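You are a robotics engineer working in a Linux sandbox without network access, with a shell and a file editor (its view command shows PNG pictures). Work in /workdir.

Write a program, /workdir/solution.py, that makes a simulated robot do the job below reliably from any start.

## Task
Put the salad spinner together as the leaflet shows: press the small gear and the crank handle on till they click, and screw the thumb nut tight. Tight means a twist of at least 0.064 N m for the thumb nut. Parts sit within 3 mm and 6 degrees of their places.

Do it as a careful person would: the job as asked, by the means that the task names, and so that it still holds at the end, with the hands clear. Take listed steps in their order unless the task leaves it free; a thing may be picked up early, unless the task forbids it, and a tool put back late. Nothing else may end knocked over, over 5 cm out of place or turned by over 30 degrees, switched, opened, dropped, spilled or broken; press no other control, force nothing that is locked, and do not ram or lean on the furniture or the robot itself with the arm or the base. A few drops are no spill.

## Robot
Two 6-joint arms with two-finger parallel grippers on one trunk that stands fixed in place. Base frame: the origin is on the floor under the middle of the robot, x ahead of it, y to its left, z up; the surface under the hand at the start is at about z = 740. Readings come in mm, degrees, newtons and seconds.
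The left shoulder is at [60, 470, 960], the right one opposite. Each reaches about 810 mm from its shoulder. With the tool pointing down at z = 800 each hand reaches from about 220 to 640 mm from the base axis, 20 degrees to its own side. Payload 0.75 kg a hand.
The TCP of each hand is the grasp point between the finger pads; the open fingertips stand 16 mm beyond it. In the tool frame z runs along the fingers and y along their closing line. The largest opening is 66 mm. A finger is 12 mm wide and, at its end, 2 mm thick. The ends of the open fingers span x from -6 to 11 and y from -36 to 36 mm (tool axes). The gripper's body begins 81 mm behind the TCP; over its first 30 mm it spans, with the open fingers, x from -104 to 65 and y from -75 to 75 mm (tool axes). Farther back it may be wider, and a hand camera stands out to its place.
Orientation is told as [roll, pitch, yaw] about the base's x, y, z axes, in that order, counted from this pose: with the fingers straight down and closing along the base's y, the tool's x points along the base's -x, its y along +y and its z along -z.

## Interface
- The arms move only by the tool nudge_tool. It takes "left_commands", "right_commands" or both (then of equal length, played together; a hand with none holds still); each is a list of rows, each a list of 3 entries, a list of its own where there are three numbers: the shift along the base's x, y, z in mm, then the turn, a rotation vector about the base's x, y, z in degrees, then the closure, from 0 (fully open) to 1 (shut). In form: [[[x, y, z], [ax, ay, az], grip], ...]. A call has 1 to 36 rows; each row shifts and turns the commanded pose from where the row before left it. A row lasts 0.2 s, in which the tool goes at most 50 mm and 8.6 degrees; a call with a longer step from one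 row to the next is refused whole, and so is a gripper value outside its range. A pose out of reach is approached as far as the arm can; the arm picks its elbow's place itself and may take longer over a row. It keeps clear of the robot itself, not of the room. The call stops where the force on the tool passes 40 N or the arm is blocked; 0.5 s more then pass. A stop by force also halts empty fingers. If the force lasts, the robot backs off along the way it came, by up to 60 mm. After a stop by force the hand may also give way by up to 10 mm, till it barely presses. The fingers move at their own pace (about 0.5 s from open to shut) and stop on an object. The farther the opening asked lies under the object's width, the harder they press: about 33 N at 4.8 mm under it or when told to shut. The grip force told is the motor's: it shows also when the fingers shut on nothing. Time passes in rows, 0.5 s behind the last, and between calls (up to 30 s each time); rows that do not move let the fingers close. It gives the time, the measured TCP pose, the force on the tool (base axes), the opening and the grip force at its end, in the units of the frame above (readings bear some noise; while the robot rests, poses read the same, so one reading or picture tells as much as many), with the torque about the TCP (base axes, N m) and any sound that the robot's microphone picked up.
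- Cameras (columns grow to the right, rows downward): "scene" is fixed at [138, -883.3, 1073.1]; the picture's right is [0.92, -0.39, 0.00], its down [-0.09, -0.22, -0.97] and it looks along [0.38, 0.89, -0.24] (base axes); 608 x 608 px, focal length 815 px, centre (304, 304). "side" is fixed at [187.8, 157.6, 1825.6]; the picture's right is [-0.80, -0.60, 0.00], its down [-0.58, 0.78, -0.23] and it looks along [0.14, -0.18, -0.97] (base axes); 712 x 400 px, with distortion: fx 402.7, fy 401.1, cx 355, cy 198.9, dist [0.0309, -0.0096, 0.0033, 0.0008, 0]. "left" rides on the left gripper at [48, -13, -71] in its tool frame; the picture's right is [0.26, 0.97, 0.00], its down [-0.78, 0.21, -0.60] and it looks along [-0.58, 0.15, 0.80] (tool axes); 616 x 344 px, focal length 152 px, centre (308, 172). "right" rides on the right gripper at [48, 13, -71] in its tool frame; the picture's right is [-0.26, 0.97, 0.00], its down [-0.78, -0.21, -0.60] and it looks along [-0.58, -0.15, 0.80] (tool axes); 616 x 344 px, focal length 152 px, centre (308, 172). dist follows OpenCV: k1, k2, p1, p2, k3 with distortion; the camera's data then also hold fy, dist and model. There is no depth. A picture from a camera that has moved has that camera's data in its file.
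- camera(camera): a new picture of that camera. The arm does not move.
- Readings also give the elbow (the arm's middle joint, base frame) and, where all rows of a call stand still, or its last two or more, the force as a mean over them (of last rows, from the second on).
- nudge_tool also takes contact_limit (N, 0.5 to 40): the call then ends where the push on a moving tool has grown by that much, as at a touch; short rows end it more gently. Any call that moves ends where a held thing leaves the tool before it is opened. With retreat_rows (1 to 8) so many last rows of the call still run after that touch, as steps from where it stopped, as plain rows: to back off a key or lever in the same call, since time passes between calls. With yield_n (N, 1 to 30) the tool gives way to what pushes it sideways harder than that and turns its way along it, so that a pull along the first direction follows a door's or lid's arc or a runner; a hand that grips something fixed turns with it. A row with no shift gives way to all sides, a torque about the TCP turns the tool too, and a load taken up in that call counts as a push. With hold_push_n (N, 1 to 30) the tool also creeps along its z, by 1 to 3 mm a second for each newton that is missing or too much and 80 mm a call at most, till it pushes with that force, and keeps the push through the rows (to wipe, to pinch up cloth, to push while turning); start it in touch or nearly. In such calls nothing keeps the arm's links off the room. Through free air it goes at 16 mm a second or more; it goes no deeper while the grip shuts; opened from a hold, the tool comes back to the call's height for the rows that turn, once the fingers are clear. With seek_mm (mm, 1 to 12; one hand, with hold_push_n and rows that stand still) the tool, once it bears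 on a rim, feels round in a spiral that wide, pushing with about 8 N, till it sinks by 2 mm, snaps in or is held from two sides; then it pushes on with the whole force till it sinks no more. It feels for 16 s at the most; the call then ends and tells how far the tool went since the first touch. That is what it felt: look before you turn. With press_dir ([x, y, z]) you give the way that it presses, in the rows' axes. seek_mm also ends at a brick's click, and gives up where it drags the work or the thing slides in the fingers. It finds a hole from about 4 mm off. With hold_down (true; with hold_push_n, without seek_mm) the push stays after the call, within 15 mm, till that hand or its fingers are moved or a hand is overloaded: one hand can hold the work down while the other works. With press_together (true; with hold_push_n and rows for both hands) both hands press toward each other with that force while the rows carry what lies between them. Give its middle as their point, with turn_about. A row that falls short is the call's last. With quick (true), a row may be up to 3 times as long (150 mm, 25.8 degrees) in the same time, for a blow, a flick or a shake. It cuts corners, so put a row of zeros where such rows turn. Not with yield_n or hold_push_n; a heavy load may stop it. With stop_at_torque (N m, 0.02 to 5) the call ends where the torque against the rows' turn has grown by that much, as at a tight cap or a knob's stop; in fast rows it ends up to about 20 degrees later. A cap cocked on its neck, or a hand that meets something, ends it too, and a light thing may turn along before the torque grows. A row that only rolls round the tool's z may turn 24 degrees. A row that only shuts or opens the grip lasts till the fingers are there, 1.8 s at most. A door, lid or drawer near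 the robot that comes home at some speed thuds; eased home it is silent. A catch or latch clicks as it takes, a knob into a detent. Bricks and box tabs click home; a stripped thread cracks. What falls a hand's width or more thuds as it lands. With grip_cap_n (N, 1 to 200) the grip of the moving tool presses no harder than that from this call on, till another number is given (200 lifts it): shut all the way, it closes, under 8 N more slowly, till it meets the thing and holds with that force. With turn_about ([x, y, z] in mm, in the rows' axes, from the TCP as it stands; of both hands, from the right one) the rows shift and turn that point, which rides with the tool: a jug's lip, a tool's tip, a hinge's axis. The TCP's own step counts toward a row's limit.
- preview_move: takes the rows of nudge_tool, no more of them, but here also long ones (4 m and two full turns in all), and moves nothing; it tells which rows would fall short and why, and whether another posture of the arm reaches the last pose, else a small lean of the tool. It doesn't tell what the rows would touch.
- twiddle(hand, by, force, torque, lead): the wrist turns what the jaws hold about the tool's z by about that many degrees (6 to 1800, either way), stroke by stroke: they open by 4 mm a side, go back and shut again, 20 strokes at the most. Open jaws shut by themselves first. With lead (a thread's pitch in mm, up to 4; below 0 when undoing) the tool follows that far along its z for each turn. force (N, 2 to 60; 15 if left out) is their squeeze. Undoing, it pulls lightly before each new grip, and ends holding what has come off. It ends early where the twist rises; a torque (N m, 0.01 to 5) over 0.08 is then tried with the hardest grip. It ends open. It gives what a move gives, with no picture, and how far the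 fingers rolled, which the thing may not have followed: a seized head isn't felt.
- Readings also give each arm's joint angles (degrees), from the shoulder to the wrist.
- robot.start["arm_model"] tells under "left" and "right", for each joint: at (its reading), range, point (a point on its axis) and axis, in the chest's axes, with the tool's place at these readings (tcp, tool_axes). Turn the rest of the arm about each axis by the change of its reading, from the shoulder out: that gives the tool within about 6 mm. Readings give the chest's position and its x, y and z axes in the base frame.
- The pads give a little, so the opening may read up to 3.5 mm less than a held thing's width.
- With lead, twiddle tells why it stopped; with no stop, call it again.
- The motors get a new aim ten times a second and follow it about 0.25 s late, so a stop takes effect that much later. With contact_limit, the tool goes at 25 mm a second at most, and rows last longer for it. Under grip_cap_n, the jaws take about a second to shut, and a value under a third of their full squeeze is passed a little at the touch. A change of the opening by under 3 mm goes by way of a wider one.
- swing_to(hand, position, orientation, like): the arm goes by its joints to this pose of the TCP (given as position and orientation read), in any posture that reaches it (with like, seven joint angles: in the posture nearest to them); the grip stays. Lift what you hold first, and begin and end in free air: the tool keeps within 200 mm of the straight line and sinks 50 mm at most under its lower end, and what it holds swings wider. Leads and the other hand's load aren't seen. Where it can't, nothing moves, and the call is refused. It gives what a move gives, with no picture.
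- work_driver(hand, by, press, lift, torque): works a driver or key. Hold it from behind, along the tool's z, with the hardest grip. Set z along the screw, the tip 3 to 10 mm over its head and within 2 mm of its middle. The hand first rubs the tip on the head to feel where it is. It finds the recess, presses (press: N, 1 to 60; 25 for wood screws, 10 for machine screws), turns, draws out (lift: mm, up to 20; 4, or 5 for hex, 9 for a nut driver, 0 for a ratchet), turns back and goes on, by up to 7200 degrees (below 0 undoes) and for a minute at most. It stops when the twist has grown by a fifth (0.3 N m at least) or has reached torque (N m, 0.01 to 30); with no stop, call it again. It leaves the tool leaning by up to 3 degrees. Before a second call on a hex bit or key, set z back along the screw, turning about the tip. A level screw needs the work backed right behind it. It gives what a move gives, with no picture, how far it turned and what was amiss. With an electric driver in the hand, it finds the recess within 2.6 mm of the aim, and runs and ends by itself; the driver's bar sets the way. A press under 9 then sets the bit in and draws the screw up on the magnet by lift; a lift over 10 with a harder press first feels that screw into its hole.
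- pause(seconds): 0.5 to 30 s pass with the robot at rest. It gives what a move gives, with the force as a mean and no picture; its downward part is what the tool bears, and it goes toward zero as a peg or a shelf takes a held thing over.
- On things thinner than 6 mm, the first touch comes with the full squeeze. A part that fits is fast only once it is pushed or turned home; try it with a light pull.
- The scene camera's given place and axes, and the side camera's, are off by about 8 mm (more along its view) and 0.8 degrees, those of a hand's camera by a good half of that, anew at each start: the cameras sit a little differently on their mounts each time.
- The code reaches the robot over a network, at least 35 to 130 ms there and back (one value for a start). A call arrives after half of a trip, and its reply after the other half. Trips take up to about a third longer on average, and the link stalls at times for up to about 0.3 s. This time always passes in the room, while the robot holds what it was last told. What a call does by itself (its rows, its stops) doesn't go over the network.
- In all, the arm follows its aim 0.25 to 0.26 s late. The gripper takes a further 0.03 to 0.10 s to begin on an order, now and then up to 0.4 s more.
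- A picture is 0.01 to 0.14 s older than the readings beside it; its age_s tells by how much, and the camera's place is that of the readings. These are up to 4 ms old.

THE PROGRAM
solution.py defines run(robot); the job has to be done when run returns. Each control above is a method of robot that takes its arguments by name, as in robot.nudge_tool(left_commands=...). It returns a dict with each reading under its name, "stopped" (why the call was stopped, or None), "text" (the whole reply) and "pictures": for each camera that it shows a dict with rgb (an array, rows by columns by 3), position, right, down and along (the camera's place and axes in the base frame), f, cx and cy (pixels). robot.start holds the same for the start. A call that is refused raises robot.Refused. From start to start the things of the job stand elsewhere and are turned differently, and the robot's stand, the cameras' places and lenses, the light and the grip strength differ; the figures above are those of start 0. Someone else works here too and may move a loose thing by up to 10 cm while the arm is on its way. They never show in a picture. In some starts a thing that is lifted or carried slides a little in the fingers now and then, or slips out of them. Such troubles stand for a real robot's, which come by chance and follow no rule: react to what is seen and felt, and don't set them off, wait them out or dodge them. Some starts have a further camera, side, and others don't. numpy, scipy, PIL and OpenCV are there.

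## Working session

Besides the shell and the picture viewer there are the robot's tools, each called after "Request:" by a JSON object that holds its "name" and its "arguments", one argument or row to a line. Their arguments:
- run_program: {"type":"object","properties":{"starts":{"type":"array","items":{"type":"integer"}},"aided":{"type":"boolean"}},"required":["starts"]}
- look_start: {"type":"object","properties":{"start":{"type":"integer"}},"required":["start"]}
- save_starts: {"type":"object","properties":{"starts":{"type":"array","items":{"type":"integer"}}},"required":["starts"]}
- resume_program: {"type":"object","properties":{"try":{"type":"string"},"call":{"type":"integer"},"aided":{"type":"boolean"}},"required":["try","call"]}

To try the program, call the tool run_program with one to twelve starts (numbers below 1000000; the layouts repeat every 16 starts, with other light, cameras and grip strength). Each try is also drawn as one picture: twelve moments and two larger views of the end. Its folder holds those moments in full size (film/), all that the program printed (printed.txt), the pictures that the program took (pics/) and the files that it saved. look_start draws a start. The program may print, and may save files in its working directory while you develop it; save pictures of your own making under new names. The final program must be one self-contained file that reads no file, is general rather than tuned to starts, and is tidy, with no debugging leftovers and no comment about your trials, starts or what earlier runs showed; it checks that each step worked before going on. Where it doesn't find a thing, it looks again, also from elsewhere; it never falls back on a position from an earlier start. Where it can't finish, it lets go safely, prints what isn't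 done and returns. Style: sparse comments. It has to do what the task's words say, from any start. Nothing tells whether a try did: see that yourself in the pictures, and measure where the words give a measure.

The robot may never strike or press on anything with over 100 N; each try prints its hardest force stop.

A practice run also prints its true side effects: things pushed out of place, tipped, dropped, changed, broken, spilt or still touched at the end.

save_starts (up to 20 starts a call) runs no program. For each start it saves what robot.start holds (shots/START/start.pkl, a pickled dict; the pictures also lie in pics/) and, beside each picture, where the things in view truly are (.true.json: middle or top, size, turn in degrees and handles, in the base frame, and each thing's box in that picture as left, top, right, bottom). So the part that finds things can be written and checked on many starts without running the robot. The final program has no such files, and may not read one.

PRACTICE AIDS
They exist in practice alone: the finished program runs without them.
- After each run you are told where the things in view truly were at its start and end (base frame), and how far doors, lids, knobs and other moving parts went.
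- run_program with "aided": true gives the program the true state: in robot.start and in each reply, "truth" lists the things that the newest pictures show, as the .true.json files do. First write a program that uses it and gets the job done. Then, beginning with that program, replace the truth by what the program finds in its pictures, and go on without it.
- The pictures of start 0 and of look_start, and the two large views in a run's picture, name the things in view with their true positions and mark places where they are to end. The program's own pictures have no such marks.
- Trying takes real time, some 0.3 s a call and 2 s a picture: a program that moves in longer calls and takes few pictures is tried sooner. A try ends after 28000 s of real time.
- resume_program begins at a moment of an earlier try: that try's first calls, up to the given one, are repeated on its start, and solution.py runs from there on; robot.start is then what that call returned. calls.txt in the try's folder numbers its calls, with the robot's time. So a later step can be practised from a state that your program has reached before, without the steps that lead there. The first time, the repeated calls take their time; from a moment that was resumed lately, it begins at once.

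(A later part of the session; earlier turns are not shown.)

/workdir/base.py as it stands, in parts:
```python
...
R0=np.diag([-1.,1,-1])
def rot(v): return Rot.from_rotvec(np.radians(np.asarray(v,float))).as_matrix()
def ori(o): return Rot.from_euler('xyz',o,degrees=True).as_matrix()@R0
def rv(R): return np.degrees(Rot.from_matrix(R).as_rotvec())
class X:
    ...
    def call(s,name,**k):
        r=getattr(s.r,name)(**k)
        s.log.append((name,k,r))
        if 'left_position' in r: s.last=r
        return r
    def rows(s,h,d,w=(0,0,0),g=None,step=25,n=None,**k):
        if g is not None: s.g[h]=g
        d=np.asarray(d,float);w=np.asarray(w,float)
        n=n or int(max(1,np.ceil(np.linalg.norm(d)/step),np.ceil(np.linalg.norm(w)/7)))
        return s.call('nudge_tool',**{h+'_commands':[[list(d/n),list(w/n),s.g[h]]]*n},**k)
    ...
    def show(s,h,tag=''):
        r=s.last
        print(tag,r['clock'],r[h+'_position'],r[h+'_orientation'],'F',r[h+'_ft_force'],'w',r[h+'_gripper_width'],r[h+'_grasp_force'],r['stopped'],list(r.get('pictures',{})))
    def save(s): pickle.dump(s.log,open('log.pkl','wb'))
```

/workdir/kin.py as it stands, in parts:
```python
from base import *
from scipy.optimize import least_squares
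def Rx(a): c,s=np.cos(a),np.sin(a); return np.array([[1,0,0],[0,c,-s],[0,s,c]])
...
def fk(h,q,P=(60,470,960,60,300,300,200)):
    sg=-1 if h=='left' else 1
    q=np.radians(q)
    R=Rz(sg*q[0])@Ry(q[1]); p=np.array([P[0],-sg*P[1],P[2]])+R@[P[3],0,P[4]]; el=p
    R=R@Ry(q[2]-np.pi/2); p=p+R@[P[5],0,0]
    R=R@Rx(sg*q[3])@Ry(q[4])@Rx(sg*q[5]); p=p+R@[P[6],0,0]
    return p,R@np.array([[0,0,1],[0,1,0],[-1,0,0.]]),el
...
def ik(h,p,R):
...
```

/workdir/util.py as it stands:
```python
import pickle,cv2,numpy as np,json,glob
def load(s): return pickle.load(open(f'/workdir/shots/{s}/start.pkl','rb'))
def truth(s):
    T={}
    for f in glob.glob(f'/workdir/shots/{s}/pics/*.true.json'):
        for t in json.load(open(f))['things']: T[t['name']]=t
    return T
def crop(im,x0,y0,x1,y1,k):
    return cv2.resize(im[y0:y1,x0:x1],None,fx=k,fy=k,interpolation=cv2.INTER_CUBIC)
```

View /workdir/v/a.png

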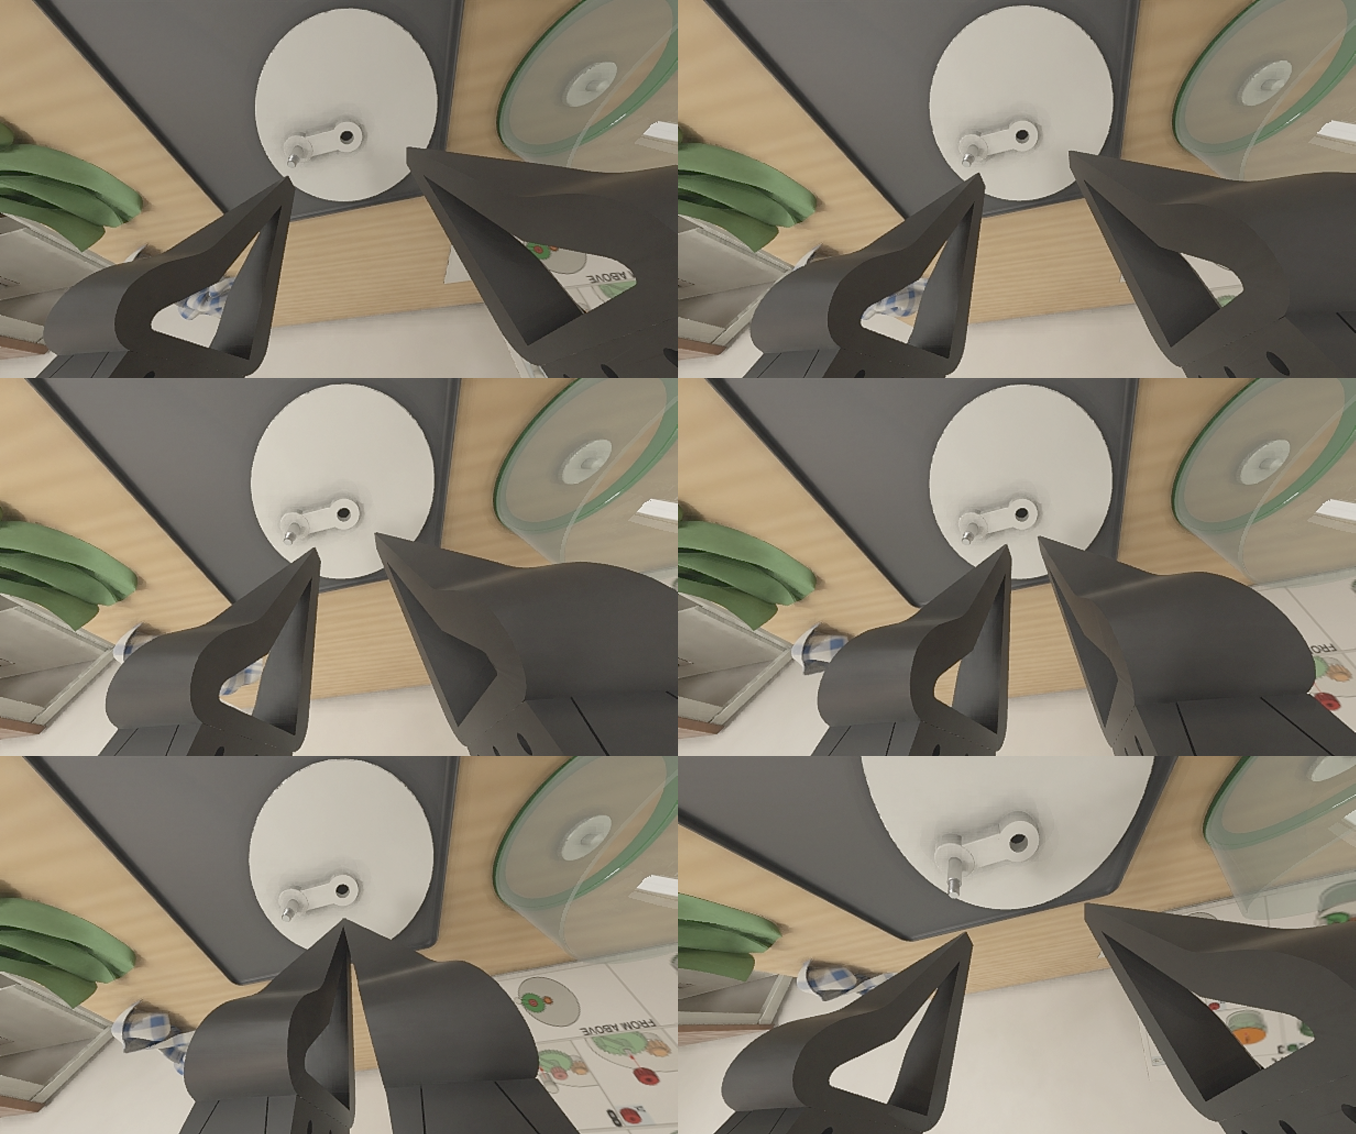

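```bash
cd /workdir; cat > vis0.py <<'E'
from kin import *
from scipy.ndimage import map_coordinates, gaussian_filter1d
class Cam:
    def __init__(s,p):
        s.rgb=p['rgb'].astype(np.float32); s.p=np.array(p['position'],float)
        A=np.array([p['right'],p['down'],p['along']],float); u,_,v=np.linalg.svd(A); s.A=u@v
        s.f=p['f']; s.c=np.array([p['cx'],p['cy']])-.5
    def px(s,X):
        c=(np.asarray(X)-s.p)@s.A.T; return s.f*c[...,:2]/c[...,2:]+s.c
    def ray(s,uv):
        uv=(np.asarray(uv,float)-s.c)/s.f; return np.concatenate([uv,np.ones(uv.shape[:-1]+(1,))],-1)@s.A
    def hit(s,uv,z):
        d=s.ray(uv); return s.p+d*((z-s.p[2])/d[...,2:])
def circ(c,tilt,r,z=0,n=120):
    a=np.linspace(0,2*np.pi,n,endpoint=False)
    return np.asarray(c)+np.c_[r*np.cos(a),r*np.sin(a),z+0*a]@rot([tilt[0],tilt[1],0]).T
def fitc(cam,ch,x0,r,z=0,spans=(20,8,3,2.5),sign=-1,n=180,thr=5):
    x=np.array(x0,float)
    for sp in spans:
        u=cam.px(circ(x[:3],x[3:],r,z,n)); t=np.roll(u,-1,0)-np.roll(u,1,0); nr=np.c_[t[:,1],-t[:,0]]; nr/=np.linalg.norm(nr,axis=1)[:,None]
        if np.mean(np.sum(nr*(u-u.mean(0)),1))<0: nr=-nr
        s=np.arange(-sp-2,sp+2.01,.25); P=u[:,None]+s[None,:,None]*nr[:,None]
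        v=map_coordinates(ch,[P[...,1],P[...,0]],order=1,mode='nearest')
        g=sign*gaussian_filter1d(v,3,axis=1,order=1)*4
        k=np.argmax(g[:,8:-8],1)+8; i=np.arange(n); a,b,c=g[i,k-1],g[i,k],g[i,k+1]
        off=s[k]+.25*np.clip(.5*(a-c)/(a-2*b+c-1e-9),-1,1); e=u+off[:,None]*nr
        ok=(b>thr)&(e[:,0]>2)&(e[:,0]<ch.shape[1]-3)&(e[:,1]>2)&(e[:,1]<ch.shape[0]-3)
        f=lambda x: np.sum((cam.px(circ(x[:3],x[3:],r,z,n))-e)*nr,1)[ok]
        so=least_squares(f,x,loss='cauchy',f_scale=max(.3,sp/8)); x=so.x
    return x,np.median(np.abs(so.fun)),np.mean(np.abs(so.fun)<.7)*ok.mean()
E
python3 - <<'E'
from vis0 import *
np.set_printoptions(precision=2,suppress=True,linewidth=200)
L=pickle.load(open('runs/004_start0/log.pkl','rb'))
x=[500,-255,752,0,0]
for i,(n,k,r) in enumerate(L):
    if n!='camera': continue
    cam=Cam(r['pictures']['right']); ch=cam.rgb[...,2]
    x,m,fr=fitc(cam,ch,x,91)
    print(i,np.array(L[i-1][2]['right_position']),np.array(L[i-1][2]['right_orientation']),x-[497,-257,750,0,0],round(m,2),round(fr,2))
E
```

```text
2 [ 491.7 -259.1  860.5] [ 0.1  0.7 -0.1] [ 4.52  3.24  5.99 -0.98 -0.79] 0.09 0.91
8 [ 502.8 -257.3  860.7] [0.5 0.1 0. ] [ 3.48  2.46  5.76 -1.19 -0.86] 0.09 0.82
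14 [ 494.  -259.9  850.2] [-0.1  1.3  0. ] [ 3.34  3.14  5.71 -1.27 -0.76] 0.1 0.88
20 [ 484.2 -260.4  851.3] [0.  1.2 0. ] [ 3.51  3.2   5.85 -1.08 -0.83] 0.1 0.88
26 [ 493.2 -257.4  860. ] [0.5 0.1 0. ] [ 3.55  2.64  5.95 -0.94 -0.77] 0.09 0.93
32 [ 494.7 -249.9  860.1] [0.5 0.1 0. ] [ 3.5   2.64  6.   -1.13 -0.87] 0.08 0.91
38 [ 495.6 -256.   857.6] [0.4 0.4 0. ] [ 3.28  2.86  5.78 -1.06 -0.85] 0.1 0.87
44 [ 493.1 -267.1  851. ] [ 0.   1.2 -0.1] [ 3.65  2.76  5.33 -1.04 -0.69] 0.1 0.85
50 [ 492.7 -260.6  853.8] [0.2 0.9 0. ] [ 3.32  2.89  5.63 -1.06 -0.84] 0.11 0.91
56 [ 491.8 -261.   857.5] [-0.1  1.5  0. ] [ 3.68  2.49  5.77 -0.91 -0.72] 0.11 0.91
62 [ 495.6 -259.   858.4] [0.4 0.5 0. ] [ 3.66  2.95  5.7  -1.   -0.74] 0.11 0.88
68 [ 496.4 -258.5  854.3] [ 0.7 -0.2  0. ] [ 3.46  3.04  5.76 -1.02 -0.74] 0.11 0.82
74 [ 492.8 -259.9  854. ] [0.2 0.8 0. ] [ 3.3   2.91  5.87 -1.06 -0.84] 0.1 0.91
78 [ 493.3 -257.7  851.3] [2.6 0.9 0.1] [ 3.05  2.8   5.62 -1.12 -0.81] 0.11 0.89
82 [ 492.3 -259.9  854.5] [0.4 1.  0. ] [ 3.55  2.67  5.75 -1.3  -0.86] 0.1 0.91
86 [ 494.  -259.9  859.7] [-2.4  0.3 -0.2] [ 4.09  2.99  5.74 -1.   -0.77] 0.1 0.88
90 [ 494.1 -257.3  855.5] [ 0.1  0.6 -0.1] [ 3.69  2.96  6.   -1.05 -0.71] 0.1 0.91
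94 [ 493.4 -257.7  860.9] [0.4 3.  0. ] [ 3.72  2.31  5.6  -1.07 -0.74] 0.12 0.91
98 [ 494.1 -259.8  849.9] [ 0.   1.6 -0.1] [ 3.24  3.12  5.57 -1.2  -0.97] 0.11 0.9
102 [ 493.8 -258.8  849.5] [-0.1 -1.6 -0.2] [ 3.35  3.38  5.93 -1.13 -0.67] 0.1 0.79
106 [ 492.7 -257.3  859.2] [ 0.3  0.1 -0.1] [ 3.7   2.96  5.75 -1.12 -0.82] 0.1 0.92
110 [ 492.3 -257.   859.9] [0.5 0.4 2.8] [ 3.68  3.2   5.9  -1.11 -0.75] 0.11 0.92
114 [ 493.6 -257.9  860. ] [0.3 0.2 0.1] [ 3.59  2.97  5.86 -1.1  -0.83] 0.12 0.93
118 [ 493.7 -258.3  859.8] [ 0.2  0.2 -2.8] [ 3.84  2.65  5.81 -1.16 -0.72] 0.1 0.93
122 [ 493.6 -257.3  860. ] [ 0.4  0.5 -0.2] [ 3.86  2.98  5.58 -1.11 -0.85] 0.1 0.93
127 [ 493.9 -256.6  859.2] [ 0.9  0.3 14.9] [ 2.34  3.14  5.9  -0.92 -0.68] 0.1 0.92
129 [ 493.6 -257.4  859.5] [ 1.   0.3 30. ] [ 1.02  3.37  5.8  -1.26 -0.71] 0.1 0.92
131 [ 494.3 -257.2  859.5] [ 1.2  0.1 44.8] [-0.25  3.    5.84 -1.13 -0.68] 0.11 0.88
133 [ 493.  -257.4  859.7] [ 1.6  0.  59.8] [-1.56  2.29  5.66 -1.02 -0.57] 0.08 0.88
135 [ 493.8 -258.2  860.1] [ 1.8  0.1 74.7] [-2.54  1.24  5.81 -1.25 -0.5 ] 0.1 0.87
137 [ 493.6 -258.6  860.3] [ 1.9 -0.2 89.6] [-3.26  0.25  6.06 -1.23 -0.49] 0.09 0.85
139 [ 494.6 -258.9  860.2] [  1.8  -0.5 104.8] [-3.57 -1.05  5.85 -1.34 -0.51] 0.09 0.85
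141 [ 494.4 -259.4  859.5] [  1.8  -0.8 119.5] [-3.61 -2.66  5.89 -1.22 -0.35] 0.11 0.83
144 [ 493.9 -259.1  851.3] [ -0.6   0.8 -30. ] [ 5.56  1.09  5.58 -0.96 -0.89] 0.12 0.84
146 [ 492.5 -260.   851.2] [ -1.4  -0.4 -60. ] [ 6.68 -1.03  5.76 -1.31 -0.66] 0.1 0.81
148 [ 492.6 -260.4  853.1] [ -1.   -1.3 -89.8] [ 6.42 -3.78  6.   -1.1  -0.73] 0.1 0.78
150 [ 493.6 -259.3  856. ] [   0.    -2.  -119.6] [ 4.57 -6.16  6.29 -1.04 -0.62] 0.08 0.78
153 [ 493.8 -259.5  850.7] [ 0.3 -8.4  0.2] [ 3.05  3.84  6.49 -0.99 -0.75] 0.1 0.76
155 [ 493.7 -258.8  850.6] [ -0.1 -18.6   0. ] [ 2.17  5.3   7.06 -0.69 -0.71] 0.08 0.71
157 [ 493.9 -259.6  851.4] [ -0.3 -28.5   0.3] [ 1.63  6.78  7.61 -0.53 -0.74] 0.09 0.63
160 [ 492.9 -257.3  860.1] [0.4 0.2 0.1] [ 3.69  2.74  5.85 -1.02 -0.66] 0.09 0.88
162 [ 492.9 -257.1  860.1] [0.5 0.2 0.2] [ 3.45  2.74  5.88 -1.12 -0.66] 0.1 0.86
164 [ 493.1 -257.1  860.4] [0.4 0.5 0.2] [ 3.54  2.7   5.84 -1.06 -0.88] 0.09 0.82
166 [ 494.5 -256.4  860.2] [0.6 0.1 0.2] [ 3.37  2.86  6.   -1.24 -0.94] 0.09 0.8
```

```bash
cd /workdir; cat >> kin.py <<'E'
def jac(h,q):
    p,R,_=fk(h,q); J=np.zeros((6,6))
    for j in range(6):
        d=np.zeros(6); d[j]=1e-3; p2,R2,_=fk(h,q+d); J[:3,j]=(p2-p)*1e3; J[3:,j]=rv(R2@R.T)*1e3
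    return J
E
python3 - <<'E'
from kin import *
np.set_printoptions(precision=2,suppress=True,linewidth=200)
from util import load
st=load(0)
L=pickle.load(open('runs/004_start0/log.pkl','rb'))
h='right'; p=np.array(st[h+'_position']);R=ori(st[h+'_orientation'])
D=[];T=[]
for i,(n,k,r) in enumerate(L[:125]):
    if n!='nudge_tool' or h+'_commands' not in k: continue
    for d,w,g in k[h+'_commands']: p=p+d; R=rot(w)@R
    qc=ik(h,p,R); pm=np.array(r[h+'_position']); qm=ik(h,pm,ori(r[h+'_orientation']))
    J=jac(h,qm); tau=J[:3].T@r[h+'_ft_force']*180/np.pi/1000+J[3:].T@r[h+'_torque']
    D.append(qm-qc);T.append(tau)
D=np.array(D);T=np.array(T)
for j in range(6):
    a,b=np.polyfit(D[:,j],T[:,j],1); print(j,'Nm/deg',round(a,3),'Nm/rad',round(a*57.3,1),'zero at',round(-b/a,2),'res',np.std(T[:,j]-a*D[:,j]-b).round(3),'range',np.percentile(D[:,j],[2,10,90,98]),np.percentile(T[:,j],[2,10,90,98]))
print(J)
for i in (123,124,125): print(L[i][2]['right_position'],L[i][2]['right_mean force'])
E
```

```text
0 Nm/deg 0.643 Nm/rad 36.8 zero at -0.19 res 0.273 range [-0.42 -0.39  0.02  0.11] [-0.52 -0.4   0.37  0.65]
1 Nm/deg 0.007 Nm/rad 0.4 zero at -40.66 res 0.754 range [-0.91 -0.75  0.73  1.02] [-0.96 -0.66  1.38  1.67]
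2 Nm/deg 4.017 Nm/rad 230.1 zero at 0.93 res 0.86 range [0.26 0.45 1.43 1.6 ] [-2.79 -2.56  2.37  2.54]
3 Nm/deg -0.165 Nm/rad -9.5 zero at 0.23 res 0.106 range [-0.    0.25  0.55  0.72] [-0.22 -0.17  0.1   0.18]
4 Nm/deg -2.729 Nm/rad -156.4 zero at -0.48 res 0.842 range [-0.94 -0.79 -0.19  0.06] [-1.88 -1.72  1.41  1.5 ]
5 Nm/deg 0.023 Nm/rad 1.3 zero at 0.08 res 0.025 range [-0.67 -0.57 -0.    0.11] [-0.05 -0.04  0.02  0.05]
[[-3.71 -1.57 -5.06 -1.38 -3.15  0.  ]
 [ 7.57 -0.76 -2.46  2.88 -1.51  0.  ]
 [ 0.   -8.43 -4.76  0.03  0.02  0.  ]
 [-0.   -0.44 -0.44  0.82 -0.43 -0.01]
 [-0.    0.9   0.9   0.4   0.9   0.01]
 [ 1.   -0.   -0.   -0.41  0.01 -1.  ]]
[494.4, -256.9, 859.7] [-0.29, -0.12, 1.13]
[494.4, -257.0, 859.4] [-0.3, -0.07, 1.08]
[494.5, -257.1, 859.2] [-0.19, -0.21, 0.75]
```

```bash
cd /workdir; python3 - <<'E'
s=open('kin.py').read().replace('from base import *\n','')
open('kin_.py','w').write(s)
s=open('vis0.py').read().replace('from kin import *\n','')
open('vis0_.py','w').write(s)
E
cat > arm0.py <<'E'
np.set_printoptions(precision=2,suppress=True,linewidth=200)
DB=np.array([.19,.8,.5,.25,.3,.2])
class Arm:
    def __init__(s,x,h):
        s.x=x;s.h=h;s.lead=np.zeros(6);s.g=0
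    def pose(s): return s.x.pose(s.h)
    def q(s): return ik(s.h,*s.pose())
    def send(s,qc,grip=None,**k):
        if grip is not None: s.g=grip
        q0=s.q(); p,R,_=fk(s.h,q0+s.lead); rows=[]
        for q in qc:
            p2,R2,_=fk(s.h,q); rows.append([list(p2-p),list(rv(R2@R.T)),s.g]); p,R=p2,R2
        r=s.x.call('nudge_tool',**{s.h+'_commands':rows},**k)
        s.lead=qc[-1]-s.q()
        return r
    def move(s,p,R,step=25,tol=.03,n=None,**k):
        p0,Ra=s.pose(); w=rv(R@Ra.T); p=np.asarray(p,float)
        n=n or int(max(1,np.ceil(np.linalg.norm(p-p0)/step),np.ceil(np.linalg.norm(w)/6)))
        q0=qp=s.q(); qc=[]; lead=np.clip(s.lead,-DB,DB); dr=np.zeros(6)
        for i in range(1,n+1):
            q=ik(s.h,p0+(p-p0)*i/n,rot(w*i/n)@Ra); d=q-qp
            dr=np.where(abs(d)>tol/n,np.sign(d),dr)
            lead=np.where(dr!=0,dr*DB,lead*.7); qc.append(q+lead); qp=q
        r=s.send(qc,**k)
        mv=s.q()-q0
        s.raw=s.lead.copy()
        s.lead=np.where((dr!=0)&(mv*dr>.1),dr*DB,np.clip(s.lead,-DB,DB))
        return r
E
cat > e3.py <<'E'
def run(robot):
    x=X(robot); a=Arm(x,'right'); l=Arm(x,'left')
    l.move([300,330,1000],R0)
    rng=np.random.default_rng(0)
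    for c in ([430,-100,900],[500,-380,860]):
      for t in range(5):
        p=np.array(c)+rng.normal(size=3)*(2 if t else 0)
        for i in range(4):
            a.move(p,R0); print(t,i,a.pose()[0]-p,x.last['right_orientation'],a.q()-ik('right',p,R0),a.raw)
    print('contact')
    p=np.array([520,-400,775.]); a.move(p,R0,grip=1); a.move(p,R0)
    for i in range(14):
        p[2]-=2; a.move(p,R0); print(p[2],a.pose()[0]-p,x.last['right_orientation'],a.raw,x.last['right_ft_force'])
        if a.pose()[0][2]-p[2]>5: break
    x.call('camera',camera='right')
    x.g['right']=1
    for i in range(8):
        x.rows('right',[0,0,-6]); x.show('right')
    x.call('camera',camera='right')
    for i in range(6):
        x.rows('right',[0,0,12]); x.show('right')
    x.rows('right',[0,0,-40],contact_limit=4); x.show('right'); print(x.last['text'][-400:])
    x.rows('right',[0,0,0]); x.show('right')
    x.rows('right',[0,0,0],n=10,hold_push_n=15); x.show('right'); print(x.last['text'][-400:])
    x.rows('right',[0,0,0]); x.show('right')
    for i in range(5):
        x.rows('right',[0,0,8]); x.show('right')
    x.save()
E
cat base.py kin_.py arm0.py e3.py > solution.py
```

```text
(no output)
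```

Request:
{"name": "run_program", "arguments": {
  "starts": [0]
}}

```text
start 0: the program ran to its end; ended at 71 s after 79 calls; force stops 2, the hardest at 42 N; side effects: none; picture: runs/005_start0/film.png
truly, at the start (base frame, mm): spinner bowl middle [516.0, -26.0, 783.0], turned 6.0 degrees; spinner basket middle [367.0, 336.0, 776.0], turned -89.0 degrees; drive disc middle [521.0, 232.0, 766.0], turned -89.0 degrees; spinner lid middle [497.0, -257.0, 771.0], turned -91.0 degrees; crank wheel middle [304.0, -365.0, 762.0], turned 93.0 degrees; small gear middle [381.0, 18.0, 747.0], turned -8.0 degrees; thumb nut middle [266.0, 21.0, 747.0], turned -18.0 degrees; crank handle middle [389.0, -103.0, 755.0], turned -173.0 degrees; black parts tray middle [434.0, -301.0, 746.0], turned -91.0 degrees; grey parts tray middle [443.0, 286.0, 746.0], turned -89.0 degrees
truly, at the end (base frame, mm): spinner bowl middle [516.0, -26.0, 783.0], turned 6.0 degrees; spinner basket middle [367.0, 336.0, 776.0], turned -89.0 degrees; drive disc middle [521.0, 232.0, 766.0], turned -89.0 degrees; spinner lid middle [514.0, -255.0, 771.0], turned -90.0 degrees; crank wheel middle [322.0, -366.0, 762.0], turned 94.0 degrees; small gear middle [381.0, 18.0, 747.0], turned -8.0 degrees; thumb nut middle [266.0, 21.0, 747.0], turned -18.0 degrees; crank handle middle [389.0, -103.0, 755.0], turned -173.0 degrees; black parts tray middle [452.0, -298.0, 746.0], turned -90.0 degrees; green napkin middle [447.0, -636.0, 758.0]; grey parts tray middle [443.0, 286.0, 746.0], turned -89.0 degrees; blue checked towel middle [727.0, -643.0, 756.0]
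-12.1, -1.6, 24.5] w 0.0 0.1 None []
 53.8 [532.8, -398.0, 759.5] [0.3, -3.5, 0.2] F [-14.7, -1.9, 30.6] w 0.0 0.5 None []
 54.9 [535.9, -397.6, 760.0] [0.3, -4.1, 0.3] F [-3.0, -0.5, 4.2] w 0.0 0.4 stopped in row 1 (right hand): the force on the tool passed its limit at 40 N (the readings are from after the stop); the commanded pose is now the measured one []
 55.7 [536.4, -397.5, 760.0] [0.3, -4.2, 0.3] F [-6.1, -0.8, 8.4] w 0.0 0.2 None []
 56.5 [534.4, -397.7, 760.2] [0.3, -3.7, 0.3] F [1.7, -0.2, -2.8] w 0.0 0.1 None []
 57.2 [532.0, -398.2, 767.4] [0.1, -3.0, 0.3] F [3.2, 0.7, -5.5] w 0.0 0.0 None []
 58.0 [531.1, -398.4, 778.4] [0.1, -2.8, 0.3] F [2.8, 0.8, -4.6] w 0.0 0.1 None []
 58.8 [530.9, -398.3, 789.9] [0.1, -2.7, 0.3] F [0.0, 0.0, -4.2] w 0.0 0.0 None []
 59.7 [530.8, -398.3, 801.9] [0.1, -2.7, 0.3] F [0.9, -0.6, -4.2] w 0.0 0.1 None []
 60.4 [531.3, -398.4, 814.2] [0.1, -2.6, 0.3] F [-0.2, 1.1, -5.2] w 0.0 0.0 None []
 62.6 [539.6, -397.1, 790.8] [0.4, -4.6, 0.3] F [0.9, 0.4, 1.7] w 0.0 0.1 None []
_force: [0.9, 0.4, 1.7]
right_torque: [0.0, 0.22, 0.0]
right_gripper_width: 0.0
right_grasp_force: 0.1
right_joint angles: [8.8, 36.5, 0.0, 89.4, -0.4, 49.6, 8.7]
right_elbow: [283.6, -434.9, 1167.0]
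right joints allow a turn about the tool's z of: [160.0, -180.0]
chest position: [0.1, -0.2, 960.0]
chest axes: [[1.0, 0.0, 0.0], [0.0, 1.0, 0.0], [0.0, 0.0, 1.0]]
stops so far: 2, the hardest at 42 N
 63.4 [539.5, -397.1, 790.6] [0.4, -4.6, 0.3] F [0.8, -0.9, 3.3] w 0.0 0.2 None []
 65.9 [544.1, -396.6, 759.7] [0.4, -5.0, 0.3] F [-7.4, -1.2, 17.0] w 0.0 0.3 None []
10.3]
right_torque: [-0.01, 0.26, 0.04]
right_gripper_width: 0.0
right_grasp_force: 0.3
right_joint angles: [8.8, 40.6, 0.0, 88.8, -0.4, 45.6, 8.8]
right_elbow: [298.1, -433.3, 1148.9]
right joints allow a turn about the tool's z of: [160.0, -180.0]
chest position: [-0.3, -0.0, 960.0]
chest axes: [[1.0, 0.0, 0.0005], [0.0, 1.0, -0.0002], [-0.0005, 0.0002, 1.0]]
stops so far: 2, the hardest at 42 N
 66.7 [544.1, -396.6, 759.8] [0.4, -5.0, 0.3] F [-6.2, -1.6, 17.1] w 0.0 0.1 None []
 67.5 [544.0, -396.5, 760.0] [0.5, -5.0, 0.3] F [5.3, 0.9, 7.7] w 0.0 0.4 None []
 68.2 [540.5, -396.8, 760.5] [0.3, -4.0, 0.3] F [2.8, 0.4, -1.4] w 0.0 0.0 None []
 69.0 [538.7, -397.2, 762.8] [0.2, -3.5, 0.2] F [7.6, -0.2, -4.0] w 0.0 0.1 None []
 69.8 [538.2, -397.3, 770.1] [0.2, -3.4, 0.2] F [5.0, 2.3, -5.8] w 0.0 0.1 None []
 70.5 [537.6, -397.2, 777.9] [0.2, -3.3, 0.2] F [4.1, 0.7, -4.9] w 0.0 0.1 None []
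```

```bash
cd /workdir; cat runs/005*/printed.txt | cut -c1-170
```

```text
0 0 [-2.2 -2.4 -6. ] [0.0, 0.6, -0.2] [-0.18 -0.1   1.35  0.44 -0.83 -0.08] [-0.01  0.9  -1.85 -0.19  0.53 -0.12]
0 1 [ 0.  -0.2 -0.7] [-0.2, 0.1, 0.1] [ 0.01  0.17 -0.17 -0.07  0.21 -0.07] [ 0.18  0.63 -0.33 -0.18  0.09  0.27]
0 2 [-1.2  1.7 -0.7] [0.0, 0.0, 0.1] [ 0.22  0.12 -0.07 -0.   -0.05  0.12] [-0.09 -0.92  0.57  0.25 -0.25  0.08]
0 3 [-1.8 -1.2 -0.7] [-0.4, 0.5, 0.0] [0.02 0.06 0.04 0.07 0.54 0.  ] [-0.21 -0.86  0.46  0.1  -0.24 -0.2 ]
1 0 [ 1.29  1.47 -0.52] [0.2, -0.4, 0.4] [ 0.07  0.13 -0.13 -0.14 -0.43 -0.3 ] [-0.26 -0.93  0.63 -0.11  0.13  0.1 ]
1 1 [-0.41 -0.33  0.38] [-0.1, -0.1, -0.3] [ 0.06 -0.14  0.17 -0.14 -0.03  0.39] [-0.25 -0.66  0.33  0.39  0.33 -0.19]
1 2 [0.09 0.47 2.88] [0.4, 0.1, 0.2] [-0.11 -0.21 -0.18  0.36  0.18 -0.38] [-0.08  1.01 -0.32 -0.11  0.12  0.18]
1 3 [ 1.89 -0.33 -1.32] [0.1, -0.4, 0.1] [-0.09  0.04  0.2  -0.22 -0.59 -0.15] [ 0.28  0.76  0.3  -0.03  0.29  0.35]
2 0 [-1.41  1.51  0.11] [-0.2, 0.0, 0.0] [ 0.28  0.13 -0.25 -0.14  0.26  0.31] [-0.09  0.67 -0.25  0.39  0.04 -0.11]
2 1 [-0.51 -0.39 -0.69] [-0.1, 0.3, 0.0] [-0.04  0.11 -0.07  0.14  0.24 -0.07] [-0.15 -0.91  0.57  0.11 -0.54 -0.13]
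2 2 [ 0.29 -0.89 -1.29] [0.0, -0.2, -0.1] [-0.04 -0.15  0.52 -0.14 -0.51  0.09] [ 0.23 -0.65 -0.02 -0.11  0.21  0.11]
2 3 [-0.21  1.11  4.11] [0.1, 0.0, 0.0] [ 0.07 -0.1  -0.62  0.07  0.65  0.06] [ 0.12  0.9   0.12  0.18 -0.35 -0.26]
3 0 [ 0.23 -0.65 -3.08] [0.0, 0.0, 0.0] [-0.07  0.09  0.45  0.   -0.53 -0.07] [ 0.26 -0.89  0.05 -0.25  0.23  0.27]
3 1 [ 0.03 -0.05  1.32] [-0.1, 0.1, 0.0] [-0.01  0.04 -0.33  0.    0.43 -0.01] [ 0.2  -0.84 -0.17 -0.18 -0.13  0.21]
3 2 [-0.17 -0.15 -0.88] [0.2, -0.2, 0.0] [ 0.   -0.23  0.58 -0.   -0.63  0.  ] [ 0.13 -0.57 -0.08 -0.12  0.33  0.14]
3 3 [0.23 0.35 2.82] [-0.2, 0.2, 0.0] [ 0.01  0.18 -0.87  0.    0.97  0.01] [ 0.08  0.62  0.37 -0.09 -0.67  0.09]
4 0 [ 0.35 -0.86 -2.61] [0.0, 0.0, 0.0] [-0.09  0.05  0.41  0.   -0.47 -0.09] [ 0.28 -0.85  0.09 -0.06  0.17  0.29]
4 1 [-0.45  0.44  1.19] [0.0, 0.0, 0.0] [ 0.07 -0.06 -0.12  0.    0.19  0.07] [ 0.12 -0.74 -0.38 -0.04  0.11  0.13]
4 2 [-0.95 -0.66 -3.81] [0.0, 0.0, 0.1] [ 0.02 -0.05  0.84  0.   -0.79 -0.08] [-0.21  0.85 -0.34 -0.03  0.49 -0.12]
4 3 [1.15 1.04 3.59] [-0.1, 0.1, -0.1] [-0.01  0.28 -1.2   0.    1.06  0.09] [-0.12  0.52  0.7  -0.02 -0.76  0.11]
0 0 [-3.8  0.5  1.9] [1.1, 0.3, -0.3] [-0.35 -0.73  0.84  1.3  -0.02 -0.67] [ 0.16  1.53 -0.34 -1.05 -0.28  0.47]
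0 1 [3.1 2.5 1.8] [0.2, -0.6, 0.3] [ 0.2   0.06 -0.5   0.09 -0.19 -0.15] [-0.01  0.74 -0.   -0.34 -0.02  0.35]
0 2 [ 0.2 -1.   1. ] [-0.3, 0.3, 0.1] [-0.03  0.12 -0.41 -0.27  0.65 -0.  ] [-0.16 -0.92  0.91  0.02 -0.35  0.2 ]
0 3 [-0.6  0.1 -1.1] [0.2, -0.2, -0.3] [-0.04 -0.13  0.46  0.18 -0.57  0.17] [-0.09 -0.67  0.04  0.07  0.27 -0.03]
1 0 [ 0.08 -0.09 -0.64] [-0.2, 0.2, 0.0] [ 0.06  0.21 -0.21 -0.18  0.24  0.14] [ 0.13  0.59 -0.29 -0.07  0.06  0.06]
1 1 [ 0.28  0.41 -0.74] [0.1, 0.2, 0.1] [-0.02  0.23 -0.23  0.16  0.18 -0.19] [-0.17 -1.03  0.73  0.09 -0.48 -0.01]
1 2 [-0.12 -0.89  0.46] [-0.1, -0.3, -0.1] [-0.04 -0.25  0.33 -0.18 -0.35  0.15] [-0.08 -0.55  0.17 -0.07  0.05  0.05]
1 3 [-0.02  0.31  0.06] [0.2, 0.3, 0.1] [-0.07  0.15 -0.27  0.29  0.37 -0.31] [ 0.26  0.65 -0.23 -0.04 -0.07  0.11]
2 0 [ 2.47 -1.07  1.  ] [0.0, -0.5, 0.0] [-0.15 -0.   -0.21 -0.11 -0.28 -0.1 ] [-0.04 -0.8  -0.29 -0.14 -0.02 -0.1 ]
2 1 [-3.43  1.93 -2.2 ] [-0.2, 0.4, -0.4] [ 0.38 -0.05  0.56 -0.13 -0.08  0.84] [-0.19 -0.51 -0.06  0.38  0.38 -0.64]
2 2 [ 2.17 -1.57  1.  ] [0.2, 0.1, 0.1] [-0.34  0.25 -0.65  0.24  0.45 -0.56] [ 0.15  0.55  0.15  0.01 -0.15  0.36]
2 3 [-0.53  0.33 -0.9 ] [0.0, -0.1, 0.2] [ 0.06 -0.05  0.29 -0.02 -0.33 -0.13] [ 0.13 -0.75  0.21 -0.23  0.03  0.33]
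3 0 [-0.21 -1.19  0.59] [-0.1, -0.2, 0.2] [-0.08 -0.23  0.26 -0.16 -0.21 -0.21] [ 0.27  1.03  0.09 -0.02 -0.09  0.41]
3 1 [-2.31  1.11 -0.11] [0.0, 0.4, -0.3] [ 0.16 -0.1   0.2   0.09  0.29  0.42] [ 0.03  0.9  -0.7   0.16  0.01 -0.22]
3 2 [ 0.19 -0.69 -0.21] [-0.5, -0.2, 0.1] [ 0.14 -0.03  0.1  -0.6  -0.16  0.34] [-0.33  0.83 -0.6   0.35 -0.14 -0.54]
3 3 [ 0.09  0.31 -0.11] [0.3, 0.0, 0.2] [-0.09  0.    0.02  0.34 -0.08 -0.45] [-0.1   0.56 -0.52 -0.09  0.38  0.25]
4 0 [-0.16 -0.98 -0.04] [-0.2, 0.1, 0.0] [-0.04  0.03 -0.03 -0.2   0.15  0.05] [ 0.23 -0.83  0.53 -0.05 -0.45  0.15]
4 1 [-0.06  0.52 -0.34] [0.1, 0.0, -0.1] [ 0.02  0.03  0.03  0.11 -0.08  0.07] [ 0.17 -0.59  0.47  0.14 -0.22 -0.27]
4 2 [-2.26 -0.28 -0.64] [-0.1, 0.5, 0.3] [ 0.02 -0.02  0.18 -0.    0.35 -0.28] [ 0.09 -0.39  0.15 -0.25 -0.05  0.08]
4 3 [2.04 0.82 1.06] [0.2, -0.5, 0.2] [ 0.01 -0.04 -0.16  0.11 -0.33 -0.25] [ 0.06 -0.23 -0.34 -0.29  0.03  0.45]
contact
773.0 [ 0.9 -0.7  0.1] [-0.1, -0.1, 0.2] [-0.03  0.74 -0.35 -0.1   0.21  0.36] [-7.8, -1.5, 1.9]
771.0 [-1.   0.5 -0.4] [0.1, 0.2, -0.2] [ 0.17  0.79  0.42  0.08 -0.39  0.08] [1.1, -0.3, 2.7]
769.0 [ 0.3 -0.2  0.3] [-0.1, 0.0, 0.5] [ 0.1   0.79 -0.4  -0.12 -0.4   0.21] [-5.9, -0.9, 3.6]
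767.0 [-0.6  0.9 -1.5] [0.1, 0.3, -0.3] [ 0.01  0.54  0.65  0.06 -0.47 -0.04] [0.9, 0.2, 2.6]
765.0 [-1.2 -0.9 -1.1] [0.1, 0.0, 0.2] [-0.06  0.63  0.09 -0.38  0.06  0.21] [2.8, 0.3, 0.8]
763.0 [2.6 0.2 3.1] [0.1, -0.3, 0.1] [ 0.24  0.95 -0.04 -0.32  0.    0.39] [-7.3, -1.4, 2.0]
761.0 [-1.4 -0.1 -1.5] [-0.2, -0.2, 0.0] [ 0.08  0.9  -0.08  0.05  0.35 -0.11] [0.5, 0.0, 2.7]
759.0 [0.9 1.  0.8] [0.1, 0.4, -0.2] [-0.23  0.55  0.2   0.04 -0.53 -0.3 ] [-7.6, -0.6, 1.8]
757.0 [1.5 0.1 2.6] [-0.1, -0.6, -0.1] [-0.26  0.96  0.34  0.    0.04 -0.53] [4.5, 2.0, 9.1]
755.0 [1.5 0.  4.6] [0.2, -0.3, -0.1] [-0.1   1.32 -0.41  0.05  0.01 -0.08] [-8.2, -1.1, 9.6]
753.0 [1.8 0.  6.2] [-0.1, -0.5, -0.1] [ 0.15  1.55  0.52 -0.02 -0.59 -0.09] [-2.7, 0.2, 24.4]
 49.5 [522.8, -400.0, 758.8] [-0.1, -0.8, 0.0] F [-6.4, -1.2, 33.4] w 0.0 24.2 None []
 50.7 [525.7, -398.9, 759.9] [0.0, -1.8, 0.1] F [-2.4, 0.2, 0.6] w 0.0 0.1 stopped in row 1 (right hand): the force on the tool passed its limit at 42 N (the readings are
 51.5 [526.4, -399.1, 759.8] [0.0, -1.9, 0.1] F [-2.6, -0.7, 5.9] w 0.0 0.4 None []
 52.2 [527.2, -399.1, 759.3] [0.1, -2.1, 0.1] F [-9.7, -1.7, 17.8] w 0.0 0.2 None []
 53.0 [530.5, -398.7, 759.4] [0.2, -2.8, 0.2] F [-12.1, -1.6, 24.5] w 0.0 0.1 None []
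 53.8 [532.8, -398.0, 759.5] [0.3, -3.5, 0.2] F [-14.7, -1.9, 30.6] w 0.0 0.5 None []
 54.9 [535.9, -397.6, 760.0] [0.3, -4.1, 0.3] F [-3.0, -0.5, 4.2] w 0.0 0.4 stopped in row 1 (right hand): the force on the tool passed its limit at 40 N (the readings ar
 55.7 [536.4, -397.5, 760.0] [0.3, -4.2, 0.3] F [-6.1, -0.8, 8.4] w 0.0 0.2 None []
 56.5 [534.4, -397.7, 760.2] [0.3, -3.7, 0.3] F [1.7, -0.2, -2.8] w 0.0 0.1 None []
 57.2 [532.0, -398.2, 767.4] [0.1, -3.0, 0.3] F [3.2, 0.7, -5.5] w 0.0 0.0 None []
 58.0 [531.1, -398.4, 778.4] [0.1, -2.8, 0.3] F [2.8, 0.8, -4.6] w 0.0 0.1 None []
 58.8 [530.9, -398.3, 789.9] [0.1, -2.7, 0.3] F [0.0, 0.0, -4.2] w 0.0 0.0 None []
 59.7 [530.8, -398.3, 801.9] [0.1, -2.7, 0.3] F [0.9, -0.6, -4.2] w 0.0 0.1 None []
 60.4 [531.3, -398.4, 814.2] [0.1, -2.6, 0.3] F [-0.2, 1.1, -5.2] w 0.0 0.0 None []
 62.6 [539.6, -397.1, 790.8] [0.4, -4.6, 0.3] F [0.9, 0.4, 1.7] w 0.0 0.1 None []
_force: [0.9, 0.4, 1.7]
right_torque: [0.0, 0.22, 0.0]
right_gripper_width: 0.0
right_grasp_force: 0.1
right_joint angles: [8.8, 36.5, 0.0, 89.4, -0.4, 49.6, 8.7]
right_elbow: [283.6, -434.9, 1167.0]
right joints allow a turn about the tool's z of: [160.0, -180.0]
chest position: [0.1, -0.2, 960.0]
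chest axes: [[1.0, 0.0, 0.0], [0.0, 1.0, 0.0], [0.0, 0.0, 1.0]]
stops so far: 2, the hardest at 42 N
 63.4 [539.5, -397.1, 790.6] [0.4, -4.6, 0.3] F [0.8, -0.9, 3.3] w 0.0 0.2 None []
 65.9 [544.1, -396.6, 759.7] [0.4, -5.0, 0.3] F [-7.4, -1.2, 17.0] w 0.0 0.3 None []
10.3]
right_torque: [-0.01, 0.26, 0.04]
right_gripper_width: 0.0
right_grasp_force: 0.3
right_joint angles: [8.8, 40.6, 0.0, 88.8, -0.4, 45.6, 8.8]
right_elbow: [298.1, -433.3, 1148.9]
right joints allow a turn about the tool's z of: [160.0, -180.0]
chest position: [-0.3, -0.0, 960.0]
chest axes: [[1.0, 0.0, 0.0005], [0.0, 1.0, -0.0002], [-0.0005, 0.0002, 1.0]]
stops so far: 2, the hardest at 42 N
 66.7 [544.1, -396.6, 759.8] [0.4, -5.0, 0.3] F [-6.2, -1.6, 17.1] w 0.0 0.1 None []
 67.5 [544.0, -396.5, 760.0] [0.5, -5.0, 0.3] F [5.3, 0.9, 7.7] w 0.0 0.4 None []
 68.2 [540.5, -396.8, 760.5] [0.3, -4.0, 0.3] F [2.8, 0.4, -1.4] w 0.0 0.0 None []
 69.0 [538.7, -397.2, 762.8] [0.2, -3.5, 0.2] F [7.6, -0.2, -4.0] w 0.0 0.1 None []
 69.8 [538.2, -397.3, 770.1] [0.2, -3.4, 0.2] F [5.0, 2.3, -5.8] w 0.0 0.1 None []
 70.5 [537.6, -397.2, 777.9] [0.2, -3.3, 0.2] F [4.1, 0.7, -4.9] w 0.0 0.1 None []
```

```bash
cd /workdir; cat > e4.py <<'E'
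def run(robot):
    x=X(robot); a=Arm(x,'right'); l=Arm(x,'left')
    l.move([300,330,1000],R0)
    rng=np.random.default_rng(0)
    out=[]
    for c in ([430,-80,870],[400,-330,800]):
        a.move(c,R0); a.move(c,R0)
        r=x.rows('right',[0,0,12],contact_limit=.5); print(r['text'][-300:],r['stopped'])
        q0=a.q()+(0 if r['stopped'] else a.lead); qc=q0.copy()
        def go(q,n):
            nonlocal qc
            p,R,_=fk('right',qc); rows=[]
            for i in range(1,n+1):
                p2,R2,_=fk('right',qc+(q-qc)*i/n); rows.append([list(p2-p),list(rv(R2@R.T)),0]); p,R=p2,R2
            r=x.call('nudge_tool',right_commands=rows); qc=q.copy(); out.append((qc,a.q(),n,r['right_ft_force']))
        for j,stp in ((1,.35),(2,.35),(4,.25),(0,.12),(3,.2)):
            for sg in [1]*4+[-1]*8+[1]*8+[-1]*4:
                q=qc.copy(); q[j]+=sg*stp; go(q,1)
        for n in (1,4):
            for i in range(24):
                go(q0+rng.uniform(-1,1,6)*[.6,1.8,1.5,.7,.9,.6],n)
    pickle.dump(out,open('out.pkl','wb'))
E
cat base.py kin_.py arm0.py e4.py > solution.py
```

```text
(no output)
```

Request:
{"name": "run_program", "arguments": {
  "starts": [0,5],
  "aided": true
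}}

```text
start 0: the program ran to its end; ended at 302 s after 343 calls; force stops 0; side effects: none; picture: runs/006_start0/film.png
truly, at the start (base frame, mm): spinner bowl middle [516.0, -26.0, 783.0], turned 6.0 degrees; spinner basket middle [367.0, 336.0, 776.0], turned -89.0 degrees; drive disc middle [521.0, 232.0, 766.0], turned -89.0 degrees; spinner lid middle [497.0, -257.0, 771.0], turned -91.0 degrees; crank wheel middle [304.0, -365.0, 762.0], turned 93.0 degrees; small gear middle [381.0, 18.0, 747.0], turned -8.0 degrees; thumb nut middle [266.0, 21.0, 747.0], turned -18.0 degrees; crank handle middle [389.0, -103.0, 755.0], turned -173.0 degrees; black parts tray middle [434.0, -301.0, 746.0], turned -91.0 degrees; grey parts tray middle [443.0, 286.0, 746.0], turned -89.0 degrees
truly, at the end (base frame, mm): spinner bowl middle [516.0, -26.0, 783.0], turned 6.0 degrees; spinner basket middle [367.0, 336.0, 776.0], turned -89.0 degrees; drive disc middle [521.0, 232.0, 766.0], turned -89.0 degrees; spinner lid middle [497.0, -257.0, 771.0], turned -91.0 degrees; crank wheel middle [304.0, -365.0, 762.0], turned 93.0 degrees; small gear middle [381.0, 18.0, 747.0], turned -8.0 degrees; thumb nut middle [266.0, 21.0, 747.0], turned -18.0 degrees; crank handle middle [389.0, -103.0, 755.0], turned -173.0 degrees; black parts tray middle [434.0, -301.0, 746.0], turned -91.0 degrees; grey parts tray middle [443.0, 286.0, 746.0], turned -89.0 degrees; green napkin middle [447.0, -636.0, 758.0]; blue checked towel middle [727.0, -643.0, 756.0]
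about the tool's z of: [120.0, -220.0]
chest position: [-0.0, -0.0, 960.1]
chest axes: [[1.0, 0.0, 0.0], [0.0, 1.0, 0.0], [0.0, 0.0, 1.0]]
stopped in row 1 (right hand): the force on the tool changed by as much as was asked; the commanded pose now lies on the row's line, as far along as the tool got stopped in row 1 (right hand): the force on the tool changed by as much as was asked; the commanded pose now lies on the row's line, as far along as the tool got
about the tool's z of: [150.0, -190.0]
chest position: [-0.0, -0.0, 960.1]
chest axes: [[1.0, 0.0, 0.0], [0.0, 1.0, 0.0], [0.0, 0.0, 1.0]]
stopped in row 1 (right hand): the force on the tool changed by as much as was asked; the commanded pose now lies on the row's line, as far along as the tool got stopped in row 1 (right hand): the force on the tool changed by as much as was asked; the commanded pose now lies on the row's line, as far along as the tool got

start 5: the program ran to its end; ended at 317 s after 343 calls; force stops 0; side effects: none; picture: runs/006_start5/film.png
truly, at the start (base frame, mm): spinner bowl middle [515.0, -15.0, 783.0], turned -90.0 degrees; spinner basket middle [440.0, 305.0, 776.0], turned -93.0 degrees; drive disc middle [586.0, 192.0, 766.0], turned -93.0 degrees; spinner lid middle [552.0, -260.0, 771.0], turned -90.0 degrees; crank wheel middle [382.0, -359.0, 762.0], turned -7.0 degrees; small gear middle [365.0, 42.0, 747.0], turned 97.0 degrees; thumb nut middle [377.0, -127.0, 747.0], turned 94.0 degrees; crank handle middle [333.0, -274.0, 759.0], turned 179.0 degrees; grey parts tray middle [511.0, 251.0, 746.0], turned -93.0 degrees; black parts tray middle [490.0, -305.0, 746.0], turned -90.0 degrees
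truly, at the end (base frame, mm): spinner bowl middle [515.0, -15.0, 783.0], turned -90.0 degrees; spinner basket middle [440.0, 305.0, 776.0], turned -93.0 degrees; drive disc middle [586.0, 192.0, 766.0], turned -93.0 degrees; spinner lid middle [552.0, -260.0, 771.0], turned -90.0 degrees; crank wheel middle [382.0, -359.0, 762.0], turned -7.0 degrees; small gear middle [365.0, 42.0, 747.0], turned 97.0 degrees; thumb nut middle [377.0, -127.0, 747.0], turned 94.0 degrees; crank handle middle [333.0, -274.0, 759.0], turned 179.0 degrees; black parts tray middle [490.0, -305.0, 746.0], turned -90.0 degrees; green napkin middle [497.0, -636.0, 758.0]; grey parts tray middle [511.0, 251.0, 746.0], turned -93.0 degrees
er_width: 66.1
right_grasp_force: 0.0
right_joint angles: [46.5, 42.0, 0.0, 60.3, -0.2, 78.1, 46.3]
right_elbow: [229.5, -292.2, 1142.1]
right joints allow a turn about the tool's z of: [130.0, -220.0]
chest position: [-0.0, 0.0, 960.0]
chest axes: [[1.0, 0.0, 0.0], [0.0, 1.0, 0.0], [0.0, 0.0, 1.0]] None
 about the tool's z of: [150.0, -190.0]
chest position: [-0.0, 0.0, 960.0]
chest axes: [[1.0, 0.0, 0.0], [0.0, 1.0, 0.0], [0.0, 0.0, 1.0]]
stopped in row 1 (right hand): the force on the tool changed by as much as was asked; the commanded pose now lies on the row's line, as far along as the tool got stopped in row 1 (right hand): the force on the tool changed by as much as was asked; the commanded pose now lies on the row's line, as far along as the tool got
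```

```bash
cd /workdir; ls runs
```

```text
002_start13
003_start0
004_start0
005_start0
006_start0
006_start5
```

```bash
cd /workdir; cat > plot.py <<'E'
import numpy as np,cv2
def plot(series,w=330,h=220,title=''):
    im=np.full((h,w,3),255,np.uint8)
    X=np.concatenate([s[0] for s in series]);Y=np.concatenate([s[1] for s in series])
    x0,x1,y0,y1=X.min(),X.max()+1e-9,Y.min(),Y.max()+1e-9
    cols=[(200,0,0),(0,0,220),(0,150,0),(0,0,0),(200,0,200),(0,160,200)]
    f=lambda x,y:(int(10+(x-x0)/(x1-x0)*(w-20)),int(h-10-(y-y0)/(y1-y0)*(h-30)))
    if y0<0<y1: cv2.line(im,f(x0,0),f(x1,0),(200,200,200))
    for i,s in enumerate(series):
        P=[f(a,b) for a,b in zip(s[0],s[1])]
        for p in P: cv2.circle(im,p,2,cols[i%6],-1)
        if len(s)<3:
            for p,q in zip(P,P[1:]): cv2.line(im,p,q,cols[i%6],1)
    cv2.putText(im,f'{title} x[{x0:.1f},{x1:.1f}] y[{y0:.2f},{y1:.2f}]',(3,12),0,.4,(0,0,0),1,cv2.LINE_AA)
    cv2.rectangle(im,(0,0),(w-1,h-1),(150,150,150))
    return im
E
python3 - <<'E'
from plot import *
import pickle
rows=[]
for s in (0,5):
    o=pickle.load(open(f'runs/006_start{s}/out.pkl','rb'))
    qc=np.array([a[0] for a in o]).reshape(2,-1,6);qm=np.array([a[1] for a in o]).reshape(2,-1,6)
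    r=[];r2=[]
    for k,j in enumerate((1,2,4,0,3)):
        sl=slice(24*k,24*k+24)
        r.append(plot([(qc[c,sl,j]-qc[c,0,j],qm[c,sl,j]-qc[c,sl,j]) for c in (0,1)],w=270,title=f'j{j}'))
        r2.append(plot([(np.diff(qm[c,119+24*n:144+24*n,j]),(qm-qc)[c,120+24*n:144+24*n,j],0) for c in (0,1) for n in (0,1)],w=270,title=f'j{j}'))
    rows+=[np.hstack(r),np.hstack(r2)]
cv2.imwrite('v/a.png',np.vstack(rows))
E
```

```text
(no output)
```

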